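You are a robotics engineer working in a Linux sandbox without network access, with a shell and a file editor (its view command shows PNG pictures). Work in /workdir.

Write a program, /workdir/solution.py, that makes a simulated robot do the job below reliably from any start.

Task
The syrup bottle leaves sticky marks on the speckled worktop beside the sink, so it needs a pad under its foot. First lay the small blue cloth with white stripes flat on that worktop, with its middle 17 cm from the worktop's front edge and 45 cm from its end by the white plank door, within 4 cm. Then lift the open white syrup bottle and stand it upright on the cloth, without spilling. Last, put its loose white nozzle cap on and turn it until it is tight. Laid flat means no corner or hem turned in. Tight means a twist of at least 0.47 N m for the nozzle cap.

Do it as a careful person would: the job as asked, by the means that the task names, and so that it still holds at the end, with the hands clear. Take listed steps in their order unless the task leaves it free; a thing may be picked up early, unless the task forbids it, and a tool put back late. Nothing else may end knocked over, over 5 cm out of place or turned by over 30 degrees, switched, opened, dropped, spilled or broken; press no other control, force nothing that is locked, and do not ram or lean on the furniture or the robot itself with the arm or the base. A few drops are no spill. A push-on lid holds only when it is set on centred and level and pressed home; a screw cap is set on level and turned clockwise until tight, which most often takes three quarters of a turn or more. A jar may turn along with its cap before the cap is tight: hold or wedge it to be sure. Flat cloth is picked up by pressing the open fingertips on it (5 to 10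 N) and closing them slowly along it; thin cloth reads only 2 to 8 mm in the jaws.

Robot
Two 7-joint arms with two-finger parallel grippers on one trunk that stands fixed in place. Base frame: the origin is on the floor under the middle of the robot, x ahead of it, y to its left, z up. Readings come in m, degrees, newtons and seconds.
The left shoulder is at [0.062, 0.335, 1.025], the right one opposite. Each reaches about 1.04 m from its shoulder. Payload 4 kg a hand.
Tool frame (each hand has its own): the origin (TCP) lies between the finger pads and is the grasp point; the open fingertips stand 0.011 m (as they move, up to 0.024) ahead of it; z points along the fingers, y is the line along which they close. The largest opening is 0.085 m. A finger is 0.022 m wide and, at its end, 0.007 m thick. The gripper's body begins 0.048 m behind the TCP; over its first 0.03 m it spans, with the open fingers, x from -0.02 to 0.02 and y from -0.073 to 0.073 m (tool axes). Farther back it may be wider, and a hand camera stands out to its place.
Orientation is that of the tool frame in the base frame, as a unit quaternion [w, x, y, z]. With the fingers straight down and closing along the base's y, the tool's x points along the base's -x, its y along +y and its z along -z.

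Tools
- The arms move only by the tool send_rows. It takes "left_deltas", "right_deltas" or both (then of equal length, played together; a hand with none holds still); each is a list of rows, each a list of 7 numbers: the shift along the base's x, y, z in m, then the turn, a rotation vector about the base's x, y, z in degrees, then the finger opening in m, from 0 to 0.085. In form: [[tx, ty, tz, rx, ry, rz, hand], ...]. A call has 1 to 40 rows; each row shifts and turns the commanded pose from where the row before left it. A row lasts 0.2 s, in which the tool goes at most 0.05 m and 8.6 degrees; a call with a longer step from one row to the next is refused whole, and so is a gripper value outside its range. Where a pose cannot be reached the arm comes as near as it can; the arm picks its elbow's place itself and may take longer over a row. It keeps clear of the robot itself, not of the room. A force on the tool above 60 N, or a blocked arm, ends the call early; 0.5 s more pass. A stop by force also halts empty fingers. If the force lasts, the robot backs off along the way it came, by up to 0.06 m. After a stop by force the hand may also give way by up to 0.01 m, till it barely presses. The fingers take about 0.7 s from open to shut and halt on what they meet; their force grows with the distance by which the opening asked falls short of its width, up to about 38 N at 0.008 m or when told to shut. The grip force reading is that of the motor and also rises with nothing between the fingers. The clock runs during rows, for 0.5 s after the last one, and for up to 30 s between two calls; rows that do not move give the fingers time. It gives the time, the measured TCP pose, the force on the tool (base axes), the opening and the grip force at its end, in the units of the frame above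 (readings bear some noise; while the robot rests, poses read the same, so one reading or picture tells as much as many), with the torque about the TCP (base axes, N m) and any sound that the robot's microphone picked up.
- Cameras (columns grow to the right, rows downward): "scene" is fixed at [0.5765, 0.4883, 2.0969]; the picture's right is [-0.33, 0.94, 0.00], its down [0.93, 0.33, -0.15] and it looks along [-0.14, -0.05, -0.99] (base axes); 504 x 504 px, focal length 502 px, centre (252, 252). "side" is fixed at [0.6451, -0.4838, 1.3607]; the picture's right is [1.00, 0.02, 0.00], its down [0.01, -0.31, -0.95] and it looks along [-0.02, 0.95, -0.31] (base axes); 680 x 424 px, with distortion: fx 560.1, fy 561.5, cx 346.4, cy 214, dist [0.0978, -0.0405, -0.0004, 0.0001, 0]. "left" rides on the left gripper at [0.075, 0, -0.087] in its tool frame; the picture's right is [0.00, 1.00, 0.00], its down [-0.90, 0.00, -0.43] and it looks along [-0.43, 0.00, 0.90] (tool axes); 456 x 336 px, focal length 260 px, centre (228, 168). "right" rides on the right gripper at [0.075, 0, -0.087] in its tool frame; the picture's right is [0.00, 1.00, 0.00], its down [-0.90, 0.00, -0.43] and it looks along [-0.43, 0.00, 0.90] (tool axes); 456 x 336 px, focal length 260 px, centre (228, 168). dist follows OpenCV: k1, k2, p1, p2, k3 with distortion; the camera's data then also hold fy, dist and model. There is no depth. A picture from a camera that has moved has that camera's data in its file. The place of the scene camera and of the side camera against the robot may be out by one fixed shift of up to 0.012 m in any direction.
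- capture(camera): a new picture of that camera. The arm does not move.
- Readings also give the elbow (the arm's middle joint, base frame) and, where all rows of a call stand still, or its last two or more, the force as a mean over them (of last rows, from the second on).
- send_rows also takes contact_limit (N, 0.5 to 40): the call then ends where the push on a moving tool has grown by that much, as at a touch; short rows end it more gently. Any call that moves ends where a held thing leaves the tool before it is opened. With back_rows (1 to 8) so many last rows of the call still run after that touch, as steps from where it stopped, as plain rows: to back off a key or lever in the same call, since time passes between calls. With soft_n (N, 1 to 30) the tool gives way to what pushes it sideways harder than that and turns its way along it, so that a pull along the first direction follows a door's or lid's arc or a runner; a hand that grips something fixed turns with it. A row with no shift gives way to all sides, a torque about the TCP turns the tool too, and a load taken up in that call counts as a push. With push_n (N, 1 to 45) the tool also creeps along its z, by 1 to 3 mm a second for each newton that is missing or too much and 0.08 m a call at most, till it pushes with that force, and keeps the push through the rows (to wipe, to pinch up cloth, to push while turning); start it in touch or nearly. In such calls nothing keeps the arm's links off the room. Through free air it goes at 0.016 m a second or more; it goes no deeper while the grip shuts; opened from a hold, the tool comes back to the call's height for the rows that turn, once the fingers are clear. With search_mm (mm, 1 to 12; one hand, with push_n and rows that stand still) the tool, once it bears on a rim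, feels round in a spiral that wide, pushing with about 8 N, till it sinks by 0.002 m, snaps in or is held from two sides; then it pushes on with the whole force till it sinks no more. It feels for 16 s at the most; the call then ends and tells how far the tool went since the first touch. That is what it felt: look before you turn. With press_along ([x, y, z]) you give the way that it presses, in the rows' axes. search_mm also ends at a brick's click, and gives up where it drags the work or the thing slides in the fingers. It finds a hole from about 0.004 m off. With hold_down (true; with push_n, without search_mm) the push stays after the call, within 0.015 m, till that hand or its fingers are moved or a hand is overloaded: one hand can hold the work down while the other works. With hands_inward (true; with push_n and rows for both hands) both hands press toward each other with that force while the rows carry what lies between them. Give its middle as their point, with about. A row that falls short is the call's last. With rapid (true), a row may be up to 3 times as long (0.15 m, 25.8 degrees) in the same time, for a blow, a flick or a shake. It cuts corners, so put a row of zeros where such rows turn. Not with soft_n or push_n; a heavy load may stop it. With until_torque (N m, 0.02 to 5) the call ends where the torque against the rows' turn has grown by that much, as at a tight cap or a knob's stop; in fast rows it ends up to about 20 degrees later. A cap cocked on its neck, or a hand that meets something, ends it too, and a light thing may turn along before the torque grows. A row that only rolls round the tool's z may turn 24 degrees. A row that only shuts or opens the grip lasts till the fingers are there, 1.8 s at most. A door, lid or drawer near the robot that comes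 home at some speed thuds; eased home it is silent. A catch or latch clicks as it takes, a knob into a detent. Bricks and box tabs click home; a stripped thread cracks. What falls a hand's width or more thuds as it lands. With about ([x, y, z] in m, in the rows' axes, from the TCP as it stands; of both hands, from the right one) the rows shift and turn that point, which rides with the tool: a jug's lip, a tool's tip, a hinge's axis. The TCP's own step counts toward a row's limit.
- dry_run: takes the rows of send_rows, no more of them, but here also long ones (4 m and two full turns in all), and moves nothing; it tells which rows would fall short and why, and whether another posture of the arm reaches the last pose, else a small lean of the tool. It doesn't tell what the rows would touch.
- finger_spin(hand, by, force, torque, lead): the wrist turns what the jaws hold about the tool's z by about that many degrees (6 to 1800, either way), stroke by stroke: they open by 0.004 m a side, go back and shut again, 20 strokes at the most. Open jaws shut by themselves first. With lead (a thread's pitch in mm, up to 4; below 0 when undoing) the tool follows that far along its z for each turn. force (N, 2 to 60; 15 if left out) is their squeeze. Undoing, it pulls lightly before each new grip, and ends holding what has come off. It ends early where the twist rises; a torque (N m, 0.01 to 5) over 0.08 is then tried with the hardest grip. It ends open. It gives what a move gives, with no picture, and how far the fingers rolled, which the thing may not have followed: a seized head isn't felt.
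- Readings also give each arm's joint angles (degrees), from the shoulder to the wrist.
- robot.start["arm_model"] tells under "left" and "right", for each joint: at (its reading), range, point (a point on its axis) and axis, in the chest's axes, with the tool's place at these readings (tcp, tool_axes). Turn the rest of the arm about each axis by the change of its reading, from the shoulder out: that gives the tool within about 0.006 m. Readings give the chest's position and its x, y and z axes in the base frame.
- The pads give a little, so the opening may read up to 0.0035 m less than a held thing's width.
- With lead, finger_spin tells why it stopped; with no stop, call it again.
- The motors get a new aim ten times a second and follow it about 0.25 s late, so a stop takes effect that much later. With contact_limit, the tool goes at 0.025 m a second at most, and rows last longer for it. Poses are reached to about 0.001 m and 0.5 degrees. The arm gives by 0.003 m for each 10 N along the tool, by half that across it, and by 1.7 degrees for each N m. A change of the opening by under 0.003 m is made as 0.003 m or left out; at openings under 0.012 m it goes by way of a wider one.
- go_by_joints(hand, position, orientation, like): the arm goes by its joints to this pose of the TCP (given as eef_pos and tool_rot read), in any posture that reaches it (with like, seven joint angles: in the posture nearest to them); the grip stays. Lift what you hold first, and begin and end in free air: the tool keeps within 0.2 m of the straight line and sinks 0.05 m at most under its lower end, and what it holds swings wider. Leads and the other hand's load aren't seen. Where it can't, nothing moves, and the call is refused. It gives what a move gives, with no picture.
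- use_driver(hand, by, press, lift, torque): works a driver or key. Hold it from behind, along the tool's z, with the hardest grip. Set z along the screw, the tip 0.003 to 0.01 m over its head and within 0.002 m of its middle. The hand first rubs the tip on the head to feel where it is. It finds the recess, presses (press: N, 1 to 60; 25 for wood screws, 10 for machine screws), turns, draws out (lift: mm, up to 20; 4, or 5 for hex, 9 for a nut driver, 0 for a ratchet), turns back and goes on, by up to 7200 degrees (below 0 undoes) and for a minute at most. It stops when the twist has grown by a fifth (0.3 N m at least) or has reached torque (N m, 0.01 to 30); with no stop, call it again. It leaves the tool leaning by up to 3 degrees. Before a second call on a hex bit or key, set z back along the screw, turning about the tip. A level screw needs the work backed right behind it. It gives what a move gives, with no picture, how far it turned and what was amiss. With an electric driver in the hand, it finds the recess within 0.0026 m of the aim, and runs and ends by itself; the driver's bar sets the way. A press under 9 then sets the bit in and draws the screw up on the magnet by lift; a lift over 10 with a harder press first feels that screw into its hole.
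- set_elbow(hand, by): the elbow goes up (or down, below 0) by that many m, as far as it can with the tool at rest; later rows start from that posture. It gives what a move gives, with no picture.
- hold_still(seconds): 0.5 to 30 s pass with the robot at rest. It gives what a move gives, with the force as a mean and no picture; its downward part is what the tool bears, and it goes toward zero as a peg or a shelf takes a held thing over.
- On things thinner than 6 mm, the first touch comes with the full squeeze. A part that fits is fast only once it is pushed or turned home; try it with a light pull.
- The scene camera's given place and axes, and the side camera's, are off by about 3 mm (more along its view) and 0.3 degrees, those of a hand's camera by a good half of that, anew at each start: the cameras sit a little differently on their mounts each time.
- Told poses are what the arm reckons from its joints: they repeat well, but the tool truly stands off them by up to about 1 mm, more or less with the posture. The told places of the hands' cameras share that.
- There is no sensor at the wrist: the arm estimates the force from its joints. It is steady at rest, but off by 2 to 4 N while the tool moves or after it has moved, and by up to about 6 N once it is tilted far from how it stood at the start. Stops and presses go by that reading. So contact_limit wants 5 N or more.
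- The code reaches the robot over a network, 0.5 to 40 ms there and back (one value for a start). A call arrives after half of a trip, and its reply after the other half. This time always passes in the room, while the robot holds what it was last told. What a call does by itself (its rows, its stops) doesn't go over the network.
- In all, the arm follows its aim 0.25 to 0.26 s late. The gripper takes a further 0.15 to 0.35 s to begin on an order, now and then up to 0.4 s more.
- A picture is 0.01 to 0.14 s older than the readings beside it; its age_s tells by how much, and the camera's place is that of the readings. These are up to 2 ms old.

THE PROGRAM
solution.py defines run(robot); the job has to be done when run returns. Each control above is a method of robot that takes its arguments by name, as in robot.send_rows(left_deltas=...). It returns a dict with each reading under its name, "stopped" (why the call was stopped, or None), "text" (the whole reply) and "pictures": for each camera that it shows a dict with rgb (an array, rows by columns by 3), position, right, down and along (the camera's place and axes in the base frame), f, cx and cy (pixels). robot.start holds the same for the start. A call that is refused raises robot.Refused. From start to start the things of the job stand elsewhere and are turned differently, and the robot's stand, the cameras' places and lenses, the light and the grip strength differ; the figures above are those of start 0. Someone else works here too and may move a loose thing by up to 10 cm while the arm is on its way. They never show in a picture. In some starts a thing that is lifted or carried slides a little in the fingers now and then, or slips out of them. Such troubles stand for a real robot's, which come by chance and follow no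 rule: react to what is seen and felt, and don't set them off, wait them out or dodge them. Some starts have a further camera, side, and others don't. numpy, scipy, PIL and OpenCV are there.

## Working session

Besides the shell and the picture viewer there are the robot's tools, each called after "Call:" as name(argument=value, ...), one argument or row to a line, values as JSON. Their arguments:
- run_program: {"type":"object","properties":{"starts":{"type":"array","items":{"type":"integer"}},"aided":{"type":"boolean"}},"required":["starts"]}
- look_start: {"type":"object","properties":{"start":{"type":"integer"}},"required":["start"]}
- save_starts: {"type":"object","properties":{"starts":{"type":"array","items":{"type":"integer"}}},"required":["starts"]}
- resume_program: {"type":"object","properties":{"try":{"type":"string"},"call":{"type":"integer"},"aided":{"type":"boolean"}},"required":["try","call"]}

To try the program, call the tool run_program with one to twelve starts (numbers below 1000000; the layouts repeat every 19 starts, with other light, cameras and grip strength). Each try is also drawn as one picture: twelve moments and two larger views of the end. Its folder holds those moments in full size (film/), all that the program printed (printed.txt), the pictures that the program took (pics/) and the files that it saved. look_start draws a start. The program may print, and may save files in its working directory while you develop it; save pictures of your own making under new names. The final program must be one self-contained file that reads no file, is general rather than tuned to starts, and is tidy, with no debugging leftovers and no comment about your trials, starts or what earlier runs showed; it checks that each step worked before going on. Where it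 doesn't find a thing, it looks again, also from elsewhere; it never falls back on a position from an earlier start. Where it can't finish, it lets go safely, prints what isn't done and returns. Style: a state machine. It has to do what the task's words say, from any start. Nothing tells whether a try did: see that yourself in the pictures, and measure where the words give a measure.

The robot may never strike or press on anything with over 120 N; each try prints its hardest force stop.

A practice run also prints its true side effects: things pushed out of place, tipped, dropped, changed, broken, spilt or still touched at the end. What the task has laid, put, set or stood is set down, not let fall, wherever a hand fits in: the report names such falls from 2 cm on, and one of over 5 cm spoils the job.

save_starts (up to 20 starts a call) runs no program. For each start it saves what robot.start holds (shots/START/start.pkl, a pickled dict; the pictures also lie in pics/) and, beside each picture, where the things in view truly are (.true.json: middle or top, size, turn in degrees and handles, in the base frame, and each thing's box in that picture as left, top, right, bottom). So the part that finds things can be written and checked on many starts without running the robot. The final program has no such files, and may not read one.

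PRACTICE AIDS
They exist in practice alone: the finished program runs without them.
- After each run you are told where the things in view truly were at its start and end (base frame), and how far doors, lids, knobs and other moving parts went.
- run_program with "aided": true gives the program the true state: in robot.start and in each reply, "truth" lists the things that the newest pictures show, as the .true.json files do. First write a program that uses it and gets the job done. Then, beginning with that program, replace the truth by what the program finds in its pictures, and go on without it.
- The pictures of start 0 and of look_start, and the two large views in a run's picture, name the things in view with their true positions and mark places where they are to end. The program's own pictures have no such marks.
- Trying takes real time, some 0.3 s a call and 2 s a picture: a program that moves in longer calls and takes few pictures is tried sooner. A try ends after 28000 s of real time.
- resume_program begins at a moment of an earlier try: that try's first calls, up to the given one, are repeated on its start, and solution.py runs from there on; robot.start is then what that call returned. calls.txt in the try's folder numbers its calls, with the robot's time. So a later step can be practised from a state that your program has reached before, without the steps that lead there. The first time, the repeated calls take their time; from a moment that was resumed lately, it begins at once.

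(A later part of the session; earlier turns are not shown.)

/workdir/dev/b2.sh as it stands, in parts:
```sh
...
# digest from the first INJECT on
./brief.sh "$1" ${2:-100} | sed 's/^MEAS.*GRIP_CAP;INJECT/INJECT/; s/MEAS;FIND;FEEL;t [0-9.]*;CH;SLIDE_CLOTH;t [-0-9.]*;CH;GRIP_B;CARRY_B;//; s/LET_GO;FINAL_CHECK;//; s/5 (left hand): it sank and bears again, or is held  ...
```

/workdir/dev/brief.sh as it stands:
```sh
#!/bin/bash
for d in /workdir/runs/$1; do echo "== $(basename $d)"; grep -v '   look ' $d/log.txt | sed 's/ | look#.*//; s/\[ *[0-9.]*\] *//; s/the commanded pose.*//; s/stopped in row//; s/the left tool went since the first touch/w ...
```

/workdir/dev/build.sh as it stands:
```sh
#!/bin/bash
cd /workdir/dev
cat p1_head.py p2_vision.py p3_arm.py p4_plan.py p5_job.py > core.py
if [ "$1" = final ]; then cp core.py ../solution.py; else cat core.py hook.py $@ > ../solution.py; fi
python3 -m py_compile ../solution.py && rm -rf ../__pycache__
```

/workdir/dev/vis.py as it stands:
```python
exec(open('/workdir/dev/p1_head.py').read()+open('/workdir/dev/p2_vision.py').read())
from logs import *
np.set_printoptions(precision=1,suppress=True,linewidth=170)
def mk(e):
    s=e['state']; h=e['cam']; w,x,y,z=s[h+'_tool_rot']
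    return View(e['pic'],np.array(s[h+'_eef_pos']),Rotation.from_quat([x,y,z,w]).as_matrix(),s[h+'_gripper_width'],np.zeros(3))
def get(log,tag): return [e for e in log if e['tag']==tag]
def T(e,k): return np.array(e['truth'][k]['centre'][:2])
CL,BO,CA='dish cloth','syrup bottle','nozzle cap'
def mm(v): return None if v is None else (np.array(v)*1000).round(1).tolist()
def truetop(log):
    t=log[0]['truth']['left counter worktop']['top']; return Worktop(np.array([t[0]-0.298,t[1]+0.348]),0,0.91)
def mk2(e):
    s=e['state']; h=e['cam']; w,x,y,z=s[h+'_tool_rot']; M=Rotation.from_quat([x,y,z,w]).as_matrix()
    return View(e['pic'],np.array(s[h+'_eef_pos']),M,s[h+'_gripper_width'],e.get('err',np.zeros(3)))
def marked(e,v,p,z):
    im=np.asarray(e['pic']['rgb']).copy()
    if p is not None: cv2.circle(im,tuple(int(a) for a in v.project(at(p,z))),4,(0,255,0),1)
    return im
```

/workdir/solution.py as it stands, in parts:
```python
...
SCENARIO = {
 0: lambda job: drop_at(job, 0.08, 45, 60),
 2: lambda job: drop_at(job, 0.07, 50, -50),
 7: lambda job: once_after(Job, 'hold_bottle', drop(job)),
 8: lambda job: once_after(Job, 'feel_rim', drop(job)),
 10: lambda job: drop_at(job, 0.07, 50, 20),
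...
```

```bash
cd /workdir/dev && ./build.sh && awk 'length > 120 {print FILENAME": "FNR}' p*.py; grep -c "SCENARIO" ../solution.py
```

```text
0
```

Call:
run_program(
  starts=[300,301,302,303,304,305,306,307,308,309,310,311],
)

```text
start 300: the program ran to its end; ended at 211 s after 116 calls; force stops 0; side effects: none; picture: runs/037_start300/film.png
truly, at the start (base frame, m): dish cloth middle [0.753, 0.447, 0.911], its own corners [[0.691, 0.515, 0.913], [0.688, 0.39, 0.912], [0.813, 0.382, 0.911], [0.815, 0.507, 0.912]], 100% lying open; left counter worktop top [0.688, 0.568, 0.91], turned -90.0 degrees; syrup bottle middle [0.527, 0.683, 0.983], turned -60.0 degrees; nozzle cap middle [0.53, 0.31, 0.94], turned 90.0 degrees; tap spout middle [0.85, -0.079, 1.182], turned to 0.0 degrees (shut 0.0, open 60.0)
truly, at the end (base frame, m): dish cloth middle [0.548, 0.471, 0.911], its own corners [[0.486, 0.539, 0.913], [0.482, 0.414, 0.912], [0.606, 0.404, 0.911], [0.611, 0.529, 0.912]], 100% lying open; left counter worktop top [0.688, 0.568, 0.91], turned -90.0 degrees; syrup bottle middle [0.548, 0.467, 0.984], turned -126.0 degrees; nozzle cap middle [0.548, 0.467, 1.07], turned 90.0 degrees; sponge middle [0.47, -0.44, 0.926]
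truly, parts that move: tap spout turns from 0 (shut) to 60 (open) degrees: 0 at the start, 0 to 0 on the way, 0 at the end; second light switch rocker turns from -7 (shut) to 7 (open) degrees: 7 at the start, 7 to 7 on the way, 7 at the end; light switch rocker turns from -7 (shut) to 7 (open) degrees: 7 at the start, 7 to 7 on the way, 7 at the end; fridge switch rocker turns from -7 (shut) to 7 (open) degrees: 7 at the start, 7 to 7 on the way, 7 at the end

start 301: the program ran to its end; ended at 217 s after 128 calls; force stops 0; side effects: none; picture: runs/037_start301/film.png
truly, at the start (base frame, m): dish cloth middle [0.703, 0.347, 0.911], its own corners [[0.641, 0.415, 0.913], [0.639, 0.29, 0.912], [0.763, 0.282, 0.911], [0.765, 0.407, 0.912]], 100% lying open; left counter worktop top [0.638, 0.468, 0.91], turned -90.0 degrees; syrup bottle middle [0.552, 0.544, 0.983], turned 30.0 degrees; nozzle cap middle [0.48, 0.21, 0.94], turned 90.0 degrees
truly, at the end (base frame, m): dish cloth middle [0.497, 0.374, 0.911], its own corners [[0.435, 0.442, 0.913], [0.432, 0.317, 0.912], [0.557, 0.308, 0.911], [0.559, 0.434, 0.912]], 100% lying open; left counter worktop top [0.638, 0.468, 0.91], turned -90.0 degrees; syrup bottle middle [0.498, 0.37, 0.984], turned 46.0 degrees; nozzle cap middle [0.497, 0.37, 1.07], turned 89.0 degrees
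truly, parts that move: fridge switch rocker turns from -7 (shut) to 7 (open) degrees: 7 at the start, 7 to 7 on the way, 7 at the end

start 302: the program ran to its end; ended at 218 s after 123 calls; force stops 0; side effects: none; picture: runs/037_start302/film.png
truly, at the start (base frame, m): dish cloth middle [0.704, 0.347, 0.911], its own corners [[0.641, 0.415, 0.913], [0.639, 0.29, 0.912], [0.763, 0.281, 0.911], [0.766, 0.407, 0.912]], 100% lying open; left counter worktop top [0.638, 0.468, 0.91], turned -90.0 degrees; syrup bottle middle [0.644, 0.506, 0.983], turned -43.0 degrees; nozzle cap middle [0.48, 0.21, 0.94], turned 90.0 degrees
truly, at the end (base frame, m): dish cloth middle [0.494, 0.374, 0.911], its own corners [[0.432, 0.442, 0.913], [0.429, 0.317, 0.912], [0.554, 0.307, 0.911], [0.557, 0.433, 0.912]], 100% lying open; left counter worktop top [0.638, 0.468, 0.91], turned -90.0 degrees; syrup bottle middle [0.493, 0.374, 0.984], turned -130.0 degrees; nozzle cap middle [0.494, 0.373, 1.07], turned 90.0 degrees; tap spout middle [0.8, -0.179, 1.182], turned to 0.0 degrees (shut 0.0, open 60.0)
truly, parts that move: second light switch rocker turns from -7 (shut) to 7 (open) degrees: 7 at the start, 7 to 7 on the way, 7 at the end; light switch rocker turns from -7 (shut) to 7 (open) degrees: 7 at the start, 7 to 7 on the way, 7 at the end; fridge switch rocker turns from -7 (shut) to 7 (open) degrees: 7 at the start, 7 to 7 on the way, 7 at the end; tap spout turns from 0 (shut) to 60 (open) degrees: 0 at the start, 0 to 0 on the way, 0 at the end

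start 303: the program ran to its end; ended at 248 s after 158 calls; force stops 0; side effects: none; picture: runs/037_start303/film.png
truly, at the start (base frame, m): dish cloth middle [0.754, 0.447, 0.911], its own corners [[0.691, 0.515, 0.913], [0.689, 0.39, 0.912], [0.813, 0.381, 0.911], [0.816, 0.507, 0.912]], 100% lying open; left counter worktop top [0.688, 0.568, 0.91], turned -90.0 degrees; syrup bottle middle [0.587, 0.564, 0.983], turned -25.0 degrees; nozzle cap middle [0.53, 0.31, 0.94], turned 90.0 degrees
truly, at the end (base frame, m): dish cloth middle [0.539, 0.46, 0.911], its own corners [[0.476, 0.527, 0.913], [0.474, 0.402, 0.912], [0.599, 0.395, 0.911], [0.6, 0.52, 0.912]], 100% lying open; left counter worktop top [0.688, 0.568, 0.91], turned -90.0 degrees; syrup bottle middle [0.539, 0.461, 0.984], turned 57.0 degrees; nozzle cap middle [0.539, 0.461, 1.07], turned 102.0 degrees; sponge middle [0.47, -0.44, 0.926]

start 304: the program ran to its end; ended at 213 s after 116 calls; force stops 0; side effects: none; picture: runs/037_start304/film.png
truly, at the start (base frame, m): dish cloth middle [0.753, 0.447, 0.911], its own corners [[0.691, 0.515, 0.913], [0.688, 0.39, 0.912], [0.813, 0.382, 0.911], [0.815, 0.507, 0.912]], 100% lying open; left counter worktop top [0.688, 0.568, 0.91], turned -90.0 degrees; syrup bottle middle [0.631, 0.625, 0.983], turned -29.0 degrees; nozzle cap middle [0.53, 0.31, 0.94], turned 90.0 degrees; tap spout middle [0.85, -0.079, 1.182], turned to 0.0 degrees (shut 0.0, open 60.0)
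truly, at the end (base frame, m): dish cloth middle [0.543, 0.472, 0.911], its own corners [[0.48, 0.539, 0.913], [0.479, 0.414, 0.912], [0.603, 0.406, 0.911], [0.605, 0.532, 0.912]], 100% lying open; left counter worktop top [0.688, 0.568, 0.91], turned -90.0 degrees; syrup bottle middle [0.541, 0.47, 0.984], turned -129.0 degrees; nozzle cap middle [0.541, 0.47, 1.07], turned 76.0 degrees; sponge middle [0.47, -0.44, 0.926]
truly, parts that move: tap spout turns from 0 (shut) to 60 (open) degrees: 0 at the start, 0 to 0 on the way, 0 at the end; second light switch rocker turns from -7 (shut) to 7 (open) degrees: 7 at the start, 7 to 7 on the way, 7 at the end; light switch rocker turns from -7 (shut) to 7 (open) degrees: 7 at the start, 7 to 7 on the way, 7 at the end; fridge switch rocker turns from -7 (shut) to 7 (open) degrees: 7 at the start, 7 to 7 on the way, 7 at the end

start 305: the program ran to its end; ended at 347 s after 222 calls; force stops 0; side effects: none; picture: runs/037_start305/film.png
truly, at the start (base frame, m): dish cloth middle [0.653, 0.397, 0.911], its own corners [[0.591, 0.465, 0.913], [0.588, 0.34, 0.912], [0.713, 0.332, 0.911], [0.715, 0.457, 0.912]], 100% lying open; left counter worktop top [0.588, 0.518, 0.91], turned -90.0 degrees; syrup bottle middle [0.455, 0.571, 0.983], turned -73.0 degrees; nozzle cap middle [0.43, 0.26, 0.94], turned 90.0 degrees; plug middle [0.822, 0.061, 0.926], turned -90.0 degrees
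truly, at the end (base frame, m): dish cloth middle [0.447, 0.416, 0.911], its own corners [[0.385, 0.484, 0.913], [0.382, 0.359, 0.912], [0.506, 0.35, 0.911], [0.509, 0.476, 0.912]], 100% lying open; left counter worktop top [0.588, 0.518, 0.91], turned -90.0 degrees; syrup bottle middle [0.449, 0.425, 0.984], turned -124.0 degrees; nozzle cap middle [0.449, 0.424, 1.07], turned -133.0 degrees; sponge middle [0.37, -0.49, 0.926]
truly, parts that move: second light switch rocker turns from -7 (shut) to 7 (open) degrees: 7 at the start, 7 to 7 on the way, 7 at the end; light switch rocker turns from -7 (shut) to 7 (open) degrees: 7 at the start, 7 to 7 on the way, 7 at the end; fridge switch rocker turns from -7 (shut) to 7 (open) degrees: 7 at the start, 7 to 7 on the way, 7 at the end

start 306: the program ran to its end; ended at 205 s after 117 calls; force stops 0; side effects: none; picture: runs/037_start306/film.png
truly, at the start (base frame, m): dish cloth middle [0.703, 0.447, 0.911], its own corners [[0.641, 0.515, 0.913], [0.638, 0.39, 0.912], [0.763, 0.382, 0.911], [0.765, 0.507, 0.912]], 100% lying open; left counter worktop top [0.638, 0.568, 0.91], turned -90.0 degrees; syrup bottle middle [0.636, 0.721, 0.983], turned 110.0 degrees; nozzle cap middle [0.48, 0.31, 0.94], turned 90.0 degrees
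truly, at the end (base frame, m): dish cloth middle [0.497, 0.466, 0.911], its own corners [[0.435, 0.533, 0.913], [0.432, 0.408, 0.912], [0.557, 0.4, 0.911], [0.56, 0.525, 0.912]], 100% lying open; left counter worktop top [0.638, 0.568, 0.91], turned -90.0 degrees; syrup bottle middle [0.498, 0.468, 0.984], turned 52.0 degrees; nozzle cap middle [0.499, 0.468, 1.07], turned 92.0 degrees; sponge middle [0.42, -0.44, 0.926]
truly, parts that move: second light switch rocker turns from -7 (shut) to 7 (open) degrees: 7 at the start, 7 to 7 on the way, 7 at the end; light switch rocker turns from -7 (shut) to 7 (open) degrees: 7 at the start, 7 to 7 on the way, 7 at the end; fridge switch rocker turns from -7 (shut) to 7 (open) degrees: 7 at the start, 7 to 7 on the way, 7 at the end

start 307: the program ran to its end; ended at 211 s after 118 calls; force stops 0; side effects: none; picture: runs/037_start307/film.png
truly, at the start (base frame, m): dish cloth middle [0.754, 0.447, 0.911], its own corners [[0.691, 0.515, 0.913], [0.689, 0.39, 0.912], [0.813, 0.381, 0.911], [0.816, 0.507, 0.912]], 100% lying open; left counter worktop top [0.688, 0.568, 0.91], turned -90.0 degrees; syrup bottle middle [0.592, 0.733, 0.983], turned -74.0 degrees; nozzle cap middle [0.53, 0.31, 0.94], turned 90.0 degrees
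truly, at the end (base frame, m): dish cloth middle [0.547, 0.475, 0.911], its own corners [[0.484, 0.542, 0.913], [0.482, 0.417, 0.912], [0.607, 0.409, 0.911], [0.609, 0.534, 0.912]], 100% lying open; left counter worktop top [0.688, 0.568, 0.91], turned -90.0 degrees; syrup bottle middle [0.55, 0.47, 0.984], turned -128.0 degrees; nozzle cap middle [0.55, 0.47, 1.07], turned 76.0 degrees; sponge middle [0.47, -0.44, 0.926]
truly, parts that move: second light switch rocker turns from -7 (shut) to 7 (open) degrees: 7 at the start, 7 to 7 on the way, 7 at the end; light switch rocker turns from -7 (shut) to 7 (open) degrees: 7 at the start, 7 to 7 on the way, 7 at the end

start 308: the program ran to its end; ended at 210 s after 116 calls; force stops 0; side effects: none; picture: runs/037_start308/film.png
truly, at the start (base frame, m): dish cloth middle [0.703, 0.397, 0.911], its own corners [[0.641, 0.465, 0.913], [0.638, 0.34, 0.912], [0.763, 0.332, 0.911], [0.765, 0.457, 0.912]], 100% lying open; left counter worktop top [0.638, 0.518, 0.91], turned -90.0 degrees; syrup bottle middle [0.486, 0.618, 0.983], turned 134.0 degrees; nozzle cap middle [0.48, 0.26, 0.94], turned 90.0 degrees; tap spout middle [0.8, -0.129, 1.182], turned to 0.0 degrees (shut 0.0, open 60.0)
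truly, at the end (base frame, m): dish cloth middle [0.494, 0.421, 0.911], its own corners [[0.432, 0.489, 0.913], [0.429, 0.364, 0.912], [0.553, 0.355, 0.911], [0.557, 0.48, 0.912]], 100% lying open; left counter worktop top [0.638, 0.518, 0.91], turned -90.0 degrees; syrup bottle middle [0.493, 0.421, 0.984], turned 60.0 degrees; nozzle cap middle [0.493, 0.421, 1.07], turned 94.0 degrees; tap spout middle [0.8, -0.129, 1.182], turned to 0.0 degrees (shut 0.0, open 60.0); sponge middle [0.42, -0.49, 0.926]
truly, parts that move: tap spout turns from 0 (shut) to 60 (open) degrees: 0 at the start, 0 to 0 on the way, 0 at the end

start 309: the program ran to its end; ended at 215 s after 126 calls; force stops 0; side effects: none; picture: runs/037_start309/film.png
truly, at the start (base frame, m): dish cloth middle [0.753, 0.347, 0.911], its own corners [[0.691, 0.415, 0.913], [0.689, 0.29, 0.912], [0.813, 0.282, 0.911], [0.815, 0.407, 0.912]], 100% lying open; left counter worktop top [0.688, 0.468, 0.91], turned -90.0 degrees; syrup bottle middle [0.617, 0.628, 0.983], turned 45.0 degrees; nozzle cap middle [0.53, 0.21, 0.94], turned 90.0 degrees; tap spout middle [0.85, -0.179, 1.182], turned to 0.0 degrees (shut 0.0, open 60.0)
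truly, at the end (base frame, m): dish cloth middle [0.545, 0.372, 0.911], its own corners [[0.483, 0.439, 0.913], [0.48, 0.314, 0.912], [0.605, 0.306, 0.911], [0.607, 0.432, 0.912]], 100% lying open; left counter worktop top [0.688, 0.468, 0.91], turned -90.0 degrees; syrup bottle middle [0.545, 0.37, 0.984], turned 44.0 degrees; nozzle cap middle [0.545, 0.37, 1.07], turned 86.0 degrees
truly, parts that move: tap spout turns from 0 (shut) to 60 (open) degrees: 0 at the start, 0 to 0 on the way, 0 at the end; second light switch rocker turns from -7 (shut) to 7 (open) degrees: 7 at the start, 7 to 7 on the way, 7 at the end; light switch rocker turns from -7 (shut) to 7 (open) degrees: 7 at the start, 7 to 7 on the way, 7 at the end; fridge switch rocker turns from -7 (shut) to 7 (open) degrees: 7 at the start, 7 to 7 on the way, 7 at the end

start 310: the program ran to its end; ended at 263 s after 166 calls; force stops 0; side effects: none; picture: runs/037_start310/film.png
truly, at the start (base frame, m): dish cloth middle [0.653, 0.397, 0.911], its own corners [[0.591, 0.465, 0.913], [0.588, 0.34, 0.912], [0.713, 0.332, 0.911], [0.715, 0.457, 0.912]], 100% lying open; left counter worktop top [0.588, 0.518, 0.91], turned -90.0 degrees; syrup bottle middle [0.405, 0.558, 0.983], turned 161.0 degrees; tap spout middle [0.75, -0.129, 1.182], turned to 0.0 degrees (shut 0.0, open 60.0); nozzle cap middle [0.43, 0.26, 0.94], turned 90.0 degrees; plug middle [0.822, 0.061, 0.926], turned -90.0 degrees
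truly, at the end (base frame, m): dish cloth middle [0.445, 0.424, 0.911], its own corners [[0.382, 0.491, 0.913], [0.38, 0.366, 0.912], [0.505, 0.358, 0.911], [0.506, 0.484, 0.912]], 100% lying open; left counter worktop top [0.588, 0.518, 0.91], turned -90.0 degrees; syrup bottle middle [0.446, 0.423, 0.984], turned -125.0 degrees; nozzle cap middle [0.446, 0.423, 1.07], turned 99.0 degrees; tap spout middle [0.75, -0.129, 1.182], turned to 0.0 degrees (shut 0.0, open 60.0); sponge middle [0.37, -0.49, 0.926]
truly, parts that move: tap spout turns from 0 (shut) to 60 (open) degrees: 0 at the start, 0 to 0 on the way, 0 at the end; second light switch rocker turns from -7 (shut) to 7 (open) degrees: 7 at the start, 7 to 7 on the way, 7 at the end; light switch rocker turns from -7 (shut) to 7 (open) degrees: 7 at the start, 7 to 7 on the way, 7 at the end; fridge switch rocker turns from -7 (shut) to 7 (open) degrees: 7 at the start, 7 to 7 on the way, 7 at the end

start 311: the program ran to its end; ended at 207 s after 117 calls; force stops 0; side effects: none; picture: runs/037_start311/film.png
truly, at the start (base frame, m): dish cloth middle [0.754, 0.397, 0.911], its own corners [[0.691, 0.465, 0.913], [0.689, 0.34, 0.912], [0.813, 0.331, 0.911], [0.816, 0.457, 0.912]], 100% lying open; left counter worktop top [0.688, 0.518, 0.91], turned -90.0 degrees; syrup bottle middle [0.483, 0.594, 0.983], turned 46.0 degrees; nozzle cap middle [0.53, 0.26, 0.94], turned 90.0 degrees; tap spout middle [0.85, -0.129, 1.182], turned to 0.0 degrees (shut 0.0, open 60.0)
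truly, at the end (base frame, m): dish cloth middle [0.547, 0.423, 0.911], its own corners [[0.485, 0.49, 0.913], [0.483, 0.365, 0.912], [0.607, 0.358, 0.911], [0.609, 0.483, 0.912]], 100% lying open; left counter worktop top [0.688, 0.518, 0.91], turned -90.0 degrees; syrup bottle middle [0.547, 0.423, 0.984], turned 53.0 degrees; nozzle cap middle [0.547, 0.423, 1.07], turned 94.0 degrees; sponge middle [0.47, -0.49, 0.926]
truly, parts that move: tap spout turns from 0 (shut) to 60 (open) degrees: 0 at the start, 0 to 0 on the way, 0 at the end; second light switch rocker turns from -7 (shut) to 7 (open) degrees: 7 at the start, 7 to 7 on the way, 7 at the end; light switch rocker turns from -7 (shut) to 7 (open) degrees: 7 at the start, 7 to 7 on the way, 7 at the end; fridge switch rocker turns from -7 (shut) to 7 (open) degrees: 7 at the start, 7 to 7 on the way, 7 at the end
```

```bash
cd /workdir/dev && ./brief.sh '037*' 110 | sed 's/5 (left hand): it sank and bears again, or is held from two sides; //g; s/goal \[.*//; s/\[went[^;]*;//g' | cut -c1-520
```

```text
== 037_start300
MEAS;FIND;FEEL;t 21.2;CH;SLIDE_CLOTH;t 0.3;CH;GRIP_B;CARRY_B;t -0.5;CHECK_B;GRIP_CAP;HOLD_B;FEEL_RIM;t 13.0;SET_CAP_ON;t -13.2;TIGHTEN; [351.0, 5, rose];twist 0.7 in 2;LET_GO;FINAL_CHECK;The job is done.;
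== 037_start301
MEAS;FIND;FEEL;t 22.4;CH;SLIDE_CLOTH;t 0.4;CH;GRIP_B;CARRY_B;t 0.4;CHECK_B;GRIP_CAP;HOLD_B;FEEL_RIM;t 13.1;SET_CAP_ON;t -13.0;TIGHTEN; [332.0, 4, rose];twist 0.63 in 12;LET_GO;FINAL_CHECK;The job is done.;
== 037_start302
MEAS;FIND;FEEL;t 17.8;CH;SLIDE_CLOTH;t 0.2;CH;GRIP_B;CARRY_B;t -0.6;CHECK_B;GRIP_CAP;HOLD_B;FEEL_RIM;t 12.7;SET_CAP_ON;t -12.8;TIGHTEN; [332.0, 4, rose];twist 0.7 in 8;LET_GO;FINAL_CHECK;The job is done.;
== 037_start303
MEAS;FIND;FEEL;t 20.1;CH;SLIDE_CLOTH;t -0.2;CH;GRIP_B;CARRY_B; [ 11 (left hand): the held thing left the tool; ;CARRY_B: the left hand did not get through:  11 (left hand): the held thing left the tool; ;RECOVER;FIND;CH;GRIP_B;CARRY_B;t -0.1;CHECK_B;GRIP_CAP;HOLD_B;FEEL_RIM;t 13.1;SET_CAP_ON;t -4.0;t 9.1;FEEL_RIM;t 5.0;SET_CAP_ON;t -0.1; TIGHTEN; [321.0, 4, rose];twist 0.68 in 2;LET_GO;FINAL_CHECK;The job is done.;
== 037_start304
MEAS;FIND;FEEL;t 17.8;CH;SLIDE_CLOTH;t 0.2;CH;GRIP_B;CARRY_B;t 0.9;CHECK_B;GRIP_CAP;HOLD_B;FEEL_RIM;t 13.1;SET_CAP_ON;t -12.0;TIGHTEN; [362.0, 5, rose];twist 0.79 in 2;LET_GO;FINAL_CHECK;The job is done.;
== 037_start305
MEAS;FIND;FEEL;t 18.9;CH;SLIDE_CLOTH;t 0.3;CH;GRIP_B;CARRY_B;t 1.2;CHECK_B;GRIP_CAP;HOLD_B; [ 7 (left hand): the held thing left the tool; ;HOLD_B: the left hand did not get through:  7 (left hand): the held thing left the tool; ;RECOVER;FIND;CH;STAND_CAP_UP;TURN_TOPPLED_CAP;TURN_TOPPLED_CAP: the fingers did not close on the cap;RECOVER;FIND;CH;STAND_CAP_UP;TURN_TOPPLED_CAP;t -0.1;FIND;CH;STAND_CAP_UP;t -2.4;FIND;CH;CHECK_B;GRIP_CAP;HOLD_B;FEEL_RIM;t 13.0;SET_CAP_ON;t -13.2;TIGHTEN; [333.0, 5, rose];twist 0.7 in 2;
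== 037_start306
MEAS;FIND;FEEL;t 19.8;CH;SLIDE_CLOTH;t 0.1;CH;GRIP_B;CARRY_B;t -0.4;CHECK_B;GRIP_CAP;HOLD_B;FEEL_RIM;t 12.9;SET_CAP_ON;t -13.1;TIGHTEN; [322.0, 4, rose];twist 0.73 in 2;LET_GO;FINAL_CHECK;The job is done.;
== 037_start307
MEAS;FIND;FEEL;t 22.8;CH;SLIDE_CLOTH;t 0.3;CH;GRIP_B;CARRY_B;t 0.9;CHECK_B;GRIP_CAP;HOLD_B;FEEL_RIM;t 13.1;SET_CAP_ON;t -11.1;TIGHTEN; [362.0, 5, rose];twist 0.68 in 4;LET_GO;FINAL_CHECK;The job is done.;
== 037_start308
MEAS;FIND;FEEL;t 16.4;CH;SLIDE_CLOTH;t -0.1;CH;GRIP_B;CARRY_B;t 0.7;CHECK_B;GRIP_CAP;HOLD_B;FEEL_RIM;t 13.1;SET_CAP_ON;t -13.0;TIGHTEN; [332.0, 4, rose];twist 0.67 in 2;LET_GO;FINAL_CHECK;The job is done.;
== 037_start309
MEAS;FIND;FEEL;t 19.5;CH;SLIDE_CLOTH;t 0.2;CH;GRIP_B;CARRY_B;t -0.1;CHECK_B;GRIP_CAP;HOLD_B;FEEL_RIM;t 12.9;SET_CAP_ON;t -12.5;TIGHTEN; [322.0, 4, rose];twist 0.69 in 12;LET_GO;FINAL_CHECK;The job is done.;
== 037_start310
MEAS;FIND;FEEL;t 16.7;CH;SLIDE_CLOTH;t 0.2;CH;GRIP_B;CARRY_B; [ 9 (left hand): the held thing left the tool; ;CARRY_B: the left hand did not get through:  9 (left hand): the held thing left the tool; ;RECOVER;FIND;CH;GRIP_B;CARRY_B; [ 5 (left hand): the held thing left the tool; ;CARRY_B: the left hand did not get through:  5 (left hand): the held thing left the tool; ;RECOVER; [ 1 (left hand): the held thing left the tool; ;FIND;CH;GRIP_B;CARRY_B;t 0.1;CHECK_B;GRIP_CAP;HOLD_B;FEEL_RIM;t 12.9;SET_CAP_ON;t -12.7;TIG
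== 037_start311
MEAS;FIND;FEEL;t 16.0;CH;SLIDE_CLOTH;t 0.2;CH;GRIP_B;CARRY_B;t 0.1;CHECK_B;GRIP_CAP;HOLD_B;FEEL_RIM;t 13.1;SET_CAP_ON;t -0.1; TIGHTEN; [321.0, 4, rose];twist 0.76 in 2;LET_GO;FINAL_CHECK;The job is done.;
```

```bash
cd /workdir/dev && cat tint.py; python3 tint.py '037*'; grep -h "headroom\|leant\|blocked\|!joints" /workdir/runs/037*/log.txt | head; for s in 303 305 310; do echo "== $s"; grep -v "   look " /workdir/runs/037_start$s/log.txt | sed 's/| look# [0-9]* cloth \[\[[^]]*\][^]]*\]//; s/floor [0-9.]*//' | cut -c1-170 | sed -n '7,60p'; done
```

```text
from vis import *
import sys
def tint(e):
    v=mk2(e); c=T(e,CL); g=Grid(c,0.055,0.001)
    rgb=np.asarray(e['pic']['rgb'],np.float32); P=v.sample(rgb,g.xy,0.911).reshape(-1,3); cl=v.sample(v.clear,g.xy,0.911).ravel()>0.99
    lg=np.log(P+8); m=cl&(lg[:,2]-lg[:,1]>0.25)&(P[:,2]>50)
    if m.sum()<200: return None
    return round(float(np.median(lg[m,0]-lg[m,1])),2)
if __name__=='__main__':
    for k,l in load(sys.argv[1]).items():
        if len(l)<12: continue
        a=[e for e in l if e['tag'] in('check_bottle',)] or l[8:9]
        fin=[e for e in l if e['cam']=='left'][-1]
        print(k,tint(a[-1]),fin['tag'],tint(fin),'grip',max(e['state']['left_grasp_force'] for e in l),max(e['state']['right_grasp_force'] for e in l))
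== 303
[  38.9]    touch True -0.2
[  51.2] CHOOSE_STEP  bottle [[0.5858, 0.5626], -30, False] cap [[0.5289, 0.3097], None]  w 0.0851
[  52.5] GRIP_BOTTLE  bottle [[0.5858, 0.5626], -30, False] cap [[0.5289, 0.3097], None]  w 0.0851
[  62.8] CARRY_BOTTLE  bottle [[0.5854, 0.5626], -29, False] cap [[0.5289, 0.3097], None]  w 0.0268
[  66.9]    ! send_rows ['stopped in row 11 (left hand): the held thing left the tool; the commanded pose is now the measured one']
[  66.9] CARRY_BOTTLE: the left hand did not get through: stopped in row 11 (left hand): the held thing left the tool; the commanded pose is now the measured one
[  66.9] RECOVER  bottle [[0.5854, 0.5626], -29, False] cap [[0.5289, 0.3097], None]  w 0.0
[  70.9] FIND_THINGS  bottle [[0.5854, 0.5626], -29, False] cap [[0.5289, 0.3097], None]  w 0.0851
[  75.7] CHOOSE_STEP  bottle [[0.5934, 0.5504], -12, False] cap [[0.5287, 0.3097], None]  w 0.0851
[  78.4] GRIP_BOTTLE  bottle [[0.5934, 0.5504], -12, False] cap [[0.5287, 0.3097], None]  w 0.0851
[  88.0] CARRY_BOTTLE  bottle [[0.593, 0.5506], -12, False] cap [[0.5287, 0.3097], None]  w 0.0268
[  98.0]    touch True -0.1
[ 101.9] CHECK_BOTTLE  bottle [[0.5387, 0.459], 59, False] cap [[0.5287, 0.3097], None]  w 0.0851
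[ 114.9] GRIP_CAP  bottle [[0.5376, 0.4604], 60, False] cap [[0.5287, 0.3097], None]  w 0.0851
[ 132.7] HOLD_BOTTLE  bottle [[0.5376, 0.4604], 60, False] cap [[0.531, 0.3095], None]  w 0.0344
[ 151.7] FEEL_RIM  bottle [[0.5376, 0.4606], 58, False] cap [[0.531, 0.3095], None]  w 0.0344
[ 159.2]    touch True 13.1
[ 159.2] SET_CAP_ON  bottle [[0.5392, 0.4598], 58, False] cap [[0.531, 0.3095], None]  w 0.034
[ 163.1]    touch True -4.0
[ 164.2]    touch True 9.1
[ 164.2] FEEL_RIM  bottle [[0.5392, 0.4598], 58, False] cap [[0.531, 0.3095], None]  w 0.0337
[ 175.1]    touch True 5.0
[ 175.1] SET_CAP_ON  bottle [[0.539, 0.4604], 58, False] cap [[0.531, 0.3095], None]  w 0.0337
[ 178.6]    touch True -0.1
[ 182.5]    ! send_rows ['the left tool went since the first touch: [0.0014, 0.0003, -0.0128]', 'stopped in row 5 (left hand): it sank and bears again, or is held from tw
[ 182.5] TIGHTEN  bottle [[0.5406, 0.4602], 58, True] cap [[0.531, 0.3095], None]  w 0.0337
[ 219.9]    ! finger_spin ['fingers rolled: 321.0', 'strokes: 4', 'stopped: the twist at the wrist rose to the torque asked for']
[ 226.0]    twist 0.68 in 2
[ 226.0] LET_GO  bottle [[0.5406, 0.4602], 58, True] cap [[0.531, 0.3095], None]  w 0.0344
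[ 242.2] FINAL_CHECK  bottle [[0.5406, 0.4602], 58, True] cap [[0.531, 0.3095], None]  w 0.0851
[ 248.2] The job is done.
[ 248.2] goal [0.547  0.4686] err [ 0.0016 -0.0001  0.    ]
== 305
[  41.1]    touch True 0.3
[  53.7] CHOOSE_STEP  bottle [[0.4528, 0.5709], -71, False] cap [[0.4283, 0.2618], None]  w 0.0851
[  55.1] GRIP_BOTTLE  bottle [[0.4528, 0.5709], -71, False] cap [[0.4283, 0.2618], None]  w 0.0851
[  65.0] CARRY_BOTTLE  bottle [[0.4526, 0.5711], -76, False] cap [[0.4283, 0.2618], None]  w 0.0267
[  72.6]    touch True 1.2
[  76.1] CHECK_BOTTLE  bottle [[0.4461, 0.4244], -117, False] cap [[0.4283, 0.2618], None]  w 0.0851
[  87.5] GRIP_CAP  bottle [[0.4474, 0.424], 66, False] cap [[0.4283, 0.2618], None]  w 0.0851
[ 103.7] HOLD_BOTTLE  bottle [[0.4474, 0.424], 66, False] cap [[0.4298, 0.2598], None]  w 0.0337
[ 105.4]    ! send_rows ['stopped in row 7 (left hand): the held thing left the tool; the commanded pose is now the measured one']
[ 105.4] HOLD_BOTTLE: the left hand did not get through: stopped in row 7 (left hand): the held thing left the tool; the commanded pose is now the measured one
[ 105.4] RECOVER  bottle [[0.4474, 0.424], 66, False] cap [[0.4298, 0.2598], None]  w 0.0
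[ 110.0] FIND_THINGS  bottle [[0.4474, 0.424], 66, False] cap [[0.4298, 0.2598], None]  w 0.0851
[ 119.6] CHOOSE_STEP  bottle [[0.4472, 0.424], 64, False] cap [[0.4538, 0.3368], 223]  w 0.0851
[ 121.7] STAND_CAP_UP  bottle [[0.4472, 0.424], 64, False] cap [[0.4538, 0.3368], 223]  w 0.0851
[ 121.7] TURN_TOPPLED_CAP  bottle [[0.4472, 0.424], 64, False] cap [[0.4538, 0.3368], 223]  w 0.0851
[ 132.7] TURN_TOPPLED_CAP: the fingers did not close on the cap
[ 132.7] RECOVER  bottle [[0.4472, 0.424], 64, False] cap [[0.4538, 0.3368], 223]  w 0.0383
[ 141.8] FIND_THINGS  bottle [[0.4472, 0.424], 64, False] cap [[0.4538, 0.3368], 223]  w 0.0848
[ 145.0] CHOOSE_STEP  bottle [[0.4474, 0.4238], 65, False] cap [[0.4568, 0.3348], 226]  w 0.0848
[ 147.8] STAND_CAP_UP  bottle [[0.4474, 0.4238], 65, False] cap [[0.4568, 0.3348], 226]  w 0.0848
[ 147.8] TURN_TOPPLED_CAP  bottle [[0.4474, 0.4238], 65, False] cap [[0.4568, 0.3348], 226]  w 0.0848
[ 171.1]    touch True -0.1
[ 175.9] FIND_THINGS  bottle [[0.4474, 0.4238], 65, False] cap [[0.5067, 0.2827], None]  w 0.0851
[ 183.1] CHOOSE_STEP  bottle [[0.4474, 0.424], 64, False] cap [[0.5047, 0.2767], 66]  w 0.0851
[ 186.5] STAND_CAP_UP  bottle [[0.4474, 0.424], 64, False] cap [[0.5047, 0.2767], 66]  w 0.0851
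[ 205.1]    touch True -2.4
[ 218.0] FIND_THINGS  bottle [[0.4474, 0.424], 64, False] cap [[0.5069, 0.2817], None]  w 0.0851
[ 221.7] CHOOSE_STEP  bottle [[0.4474, 0.4238], 64, False] cap [[0.5114, 0.2774], None]  w 0.0851
[ 225.0] CHECK_BOTTLE  bottle [[0.4474, 0.4238], 64, False] cap [[0.5114, 0.2774], None]  w 0.0851
[ 227.3] GRIP_CAP  bottle [[0.4472, 0.4242], 63, False] cap [[0.5114, 0.2774], None]  w 0.0851
[ 244.2] HOLD_BOTTLE  bottle [[0.4472, 0.4242], 63, False] cap [[0.5117, 0.2773], None]  w 0.034
[ 263.6] FEEL_RIM  bottle [[0.4472, 0.4238], 65, False] cap [[0.5117, 0.2773], None]  w 0.034
[ 270.6]    touch True 13.0
[ 270.6] SET_CAP_ON  bottle [[0.4486, 0.4244], 64, False] cap [[0.5117, 0.2773], None]  w 0.034
[ 275.6]    touch True -13.2
[ 275.6] TIGHTEN  bottle [[0.4483, 0.4244], 64, True] cap [[0.5117, 0.2773], None]  w 0.034
[ 321.6]    ! finger_spin ['fingers rolled: 333.0', 'strokes: 5', 'stopped: the twist at the wrist rose to the torque asked for']
[ 327.9]    twist 0.7 in 2
[ 327.9] LET_GO  bottle [[0.4483, 0.4244], 64, True] cap [[0.5117, 0.2773], None]  w 0.034
[ 345.0] FINAL_CHECK  bottle [[0.4483, 0.4244], 64, True] cap [[0.5117, 0.2773], None]  w 0.0848
[ 347.1] The job is done.
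[ 347.1] goal [0.4452 0.4189] err [0.001  0.0012 0.    ]
== 310
[  41.2]    touch True 0.2
[  53.3] CHOOSE_STEP  bottle [[0.4044, 0.5572], -20, False] cap [[0.4292, 0.2595], None]  w 0.0853
[  54.7] GRIP_BOTTLE  bottle [[0.4044, 0.5572], -20, False] cap [[0.4292, 0.2595], None]  w 0.0853
[  64.7] CARRY_BOTTLE  bottle [[0.4044, 0.558], -20, False] cap [[0.4292, 0.2595], None]  w 0.0264
[  68.3]    ! send_rows ['stopped in row 9 (left hand): the held thing left the tool; the commanded pose is now the measured one']
[  68.3] CARRY_BOTTLE: the left hand did not get through: stopped in row 9 (left hand): the held thing left the tool; the commanded pose is now the measured one
[  68.3] RECOVER  bottle [[0.4044, 0.558], -20, False] cap [[0.4292, 0.2595], None]  w 0.0
[  72.8] FIND_THINGS  bottle [[0.4044, 0.558], -20, False] cap [[0.4292, 0.2595], None]  w 0.0853
[  79.2] CHOOSE_STEP  bottle [[0.4078, 0.5468], -18, False] cap [[0.4294, 0.26], None]  w 0.0853
[  82.7] GRIP_BOTTLE  bottle [[0.4078, 0.5468], -18, False] cap [[0.4294, 0.26], None]  w 0.0853
[  93.2] CARRY_BOTTLE  bottle [[0.4078, 0.547], -19, False] cap [[0.4294, 0.26], None]  w 0.0268
[  95.2]    ! send_rows ['stopped in row 5 (left hand): the held thing left the tool; the commanded pose is now the measured one']
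[  95.2] CARRY_BOTTLE: the left hand did not get through: stopped in row 5 (left hand): the held thing left the tool; the commanded pose is now the measured one
[  95.2] RECOVER  bottle [[0.4078, 0.547], -19, False] cap [[0.4294, 0.26], None]  w 0.0
[  95.8]    ! send_rows ['stopped in row 1 (left hand): the held thing left the tool; the commanded pose is now the measured one']
[ 100.3] FIND_THINGS  bottle [[0.4078, 0.547], -19, False] cap [[0.4294, 0.26], None]  w 0.0853
[ 105.4] CHOOSE_STEP  bottle [[0.408, 0.5458], -19, False] cap [[0.4289, 0.2595], None]  w 0.0853
[ 108.9] GRIP_BOTTLE  bottle [[0.408, 0.5458], -19, False] cap [[0.4289, 0.2595], None]  w 0.0853
[ 118.8] CARRY_BOTTLE  bottle [[0.4078, 0.5468], -17, False] cap [[0.4289, 0.2595], None]  w 0.0268
[ 129.8]    touch True 0.1
[ 133.6] CHECK_BOTTLE  bottle [[0.4457, 0.4225], 63, False] cap [[0.4289, 0.2595], None]  w 0.0853
[ 146.9] GRIP_CAP  bottle [[0.4456, 0.4219], 58, False] cap [[0.4289, 0.2595], None]  w 0.0853
[ 164.1] HOLD_BOTTLE  bottle [[0.4456, 0.4219], 58, False] cap [[0.4294, 0.2598], None]  w 0.0335
[ 183.7] FEEL_RIM  bottle [[0.4458, 0.4223], 58, False] cap [[0.4294, 0.2598], None]  w 0.0335
[ 191.4]    touch True 12.9
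[ 191.4] SET_CAP_ON  bottle [[0.4454, 0.4223], 59, False] cap [[0.4294, 0.2598], None]  w 0.0335
[ 196.2]    touch True -12.7
[ 196.2] TIGHTEN  bottle [[0.4457, 0.4227], 59, True] cap [[0.4294, 0.2598], None]  w 0.0335
[ 234.0]    ! finger_spin ['fingers rolled: 332.0', 'strokes: 4', 'stopped: the twist at the wrist rose to the torque asked for']
[ 240.3]    twist 0.64 in 2
[ 240.3] LET_GO  bottle [[0.4457, 0.4227], 59, True] cap [[0.4294, 0.2598], None]  w 0.0344
[ 256.4] FINAL_CHECK  bottle [[0.4457, 0.4227], 59, True] cap [[0.4294, 0.2598], None]  w 0.0853
[ 262.5] The job is done.
[ 262.5] goal [0.4452 0.4229] err [-0.0008 -0.0002  0.    ]Traceback (most recent call last):
  File "/workdir/dev/tint.py", line 14, in <module>
    print(k,tint(a[-1]),fin['tag'],tint(fin),'grip',max(e['state']['left_grasp_force'] for e in l),max(e['state']['right_grasp_force'] for e in l))
            ~~~~^^^^^^^
  File "/workdir/dev/tint.py", line 4, in tint
    v=mk2(e); c=T(e,CL); g=Grid(c,0.055,0.001)
                ~^^^^^^
  File "/workdir/dev/vis.py", line 8, in T
    def T(e,k): return np.array(e['truth'][k]['centre'][:2])
                                ~~~~~~~~~~^^^
KeyError: 'dish cloth'
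```

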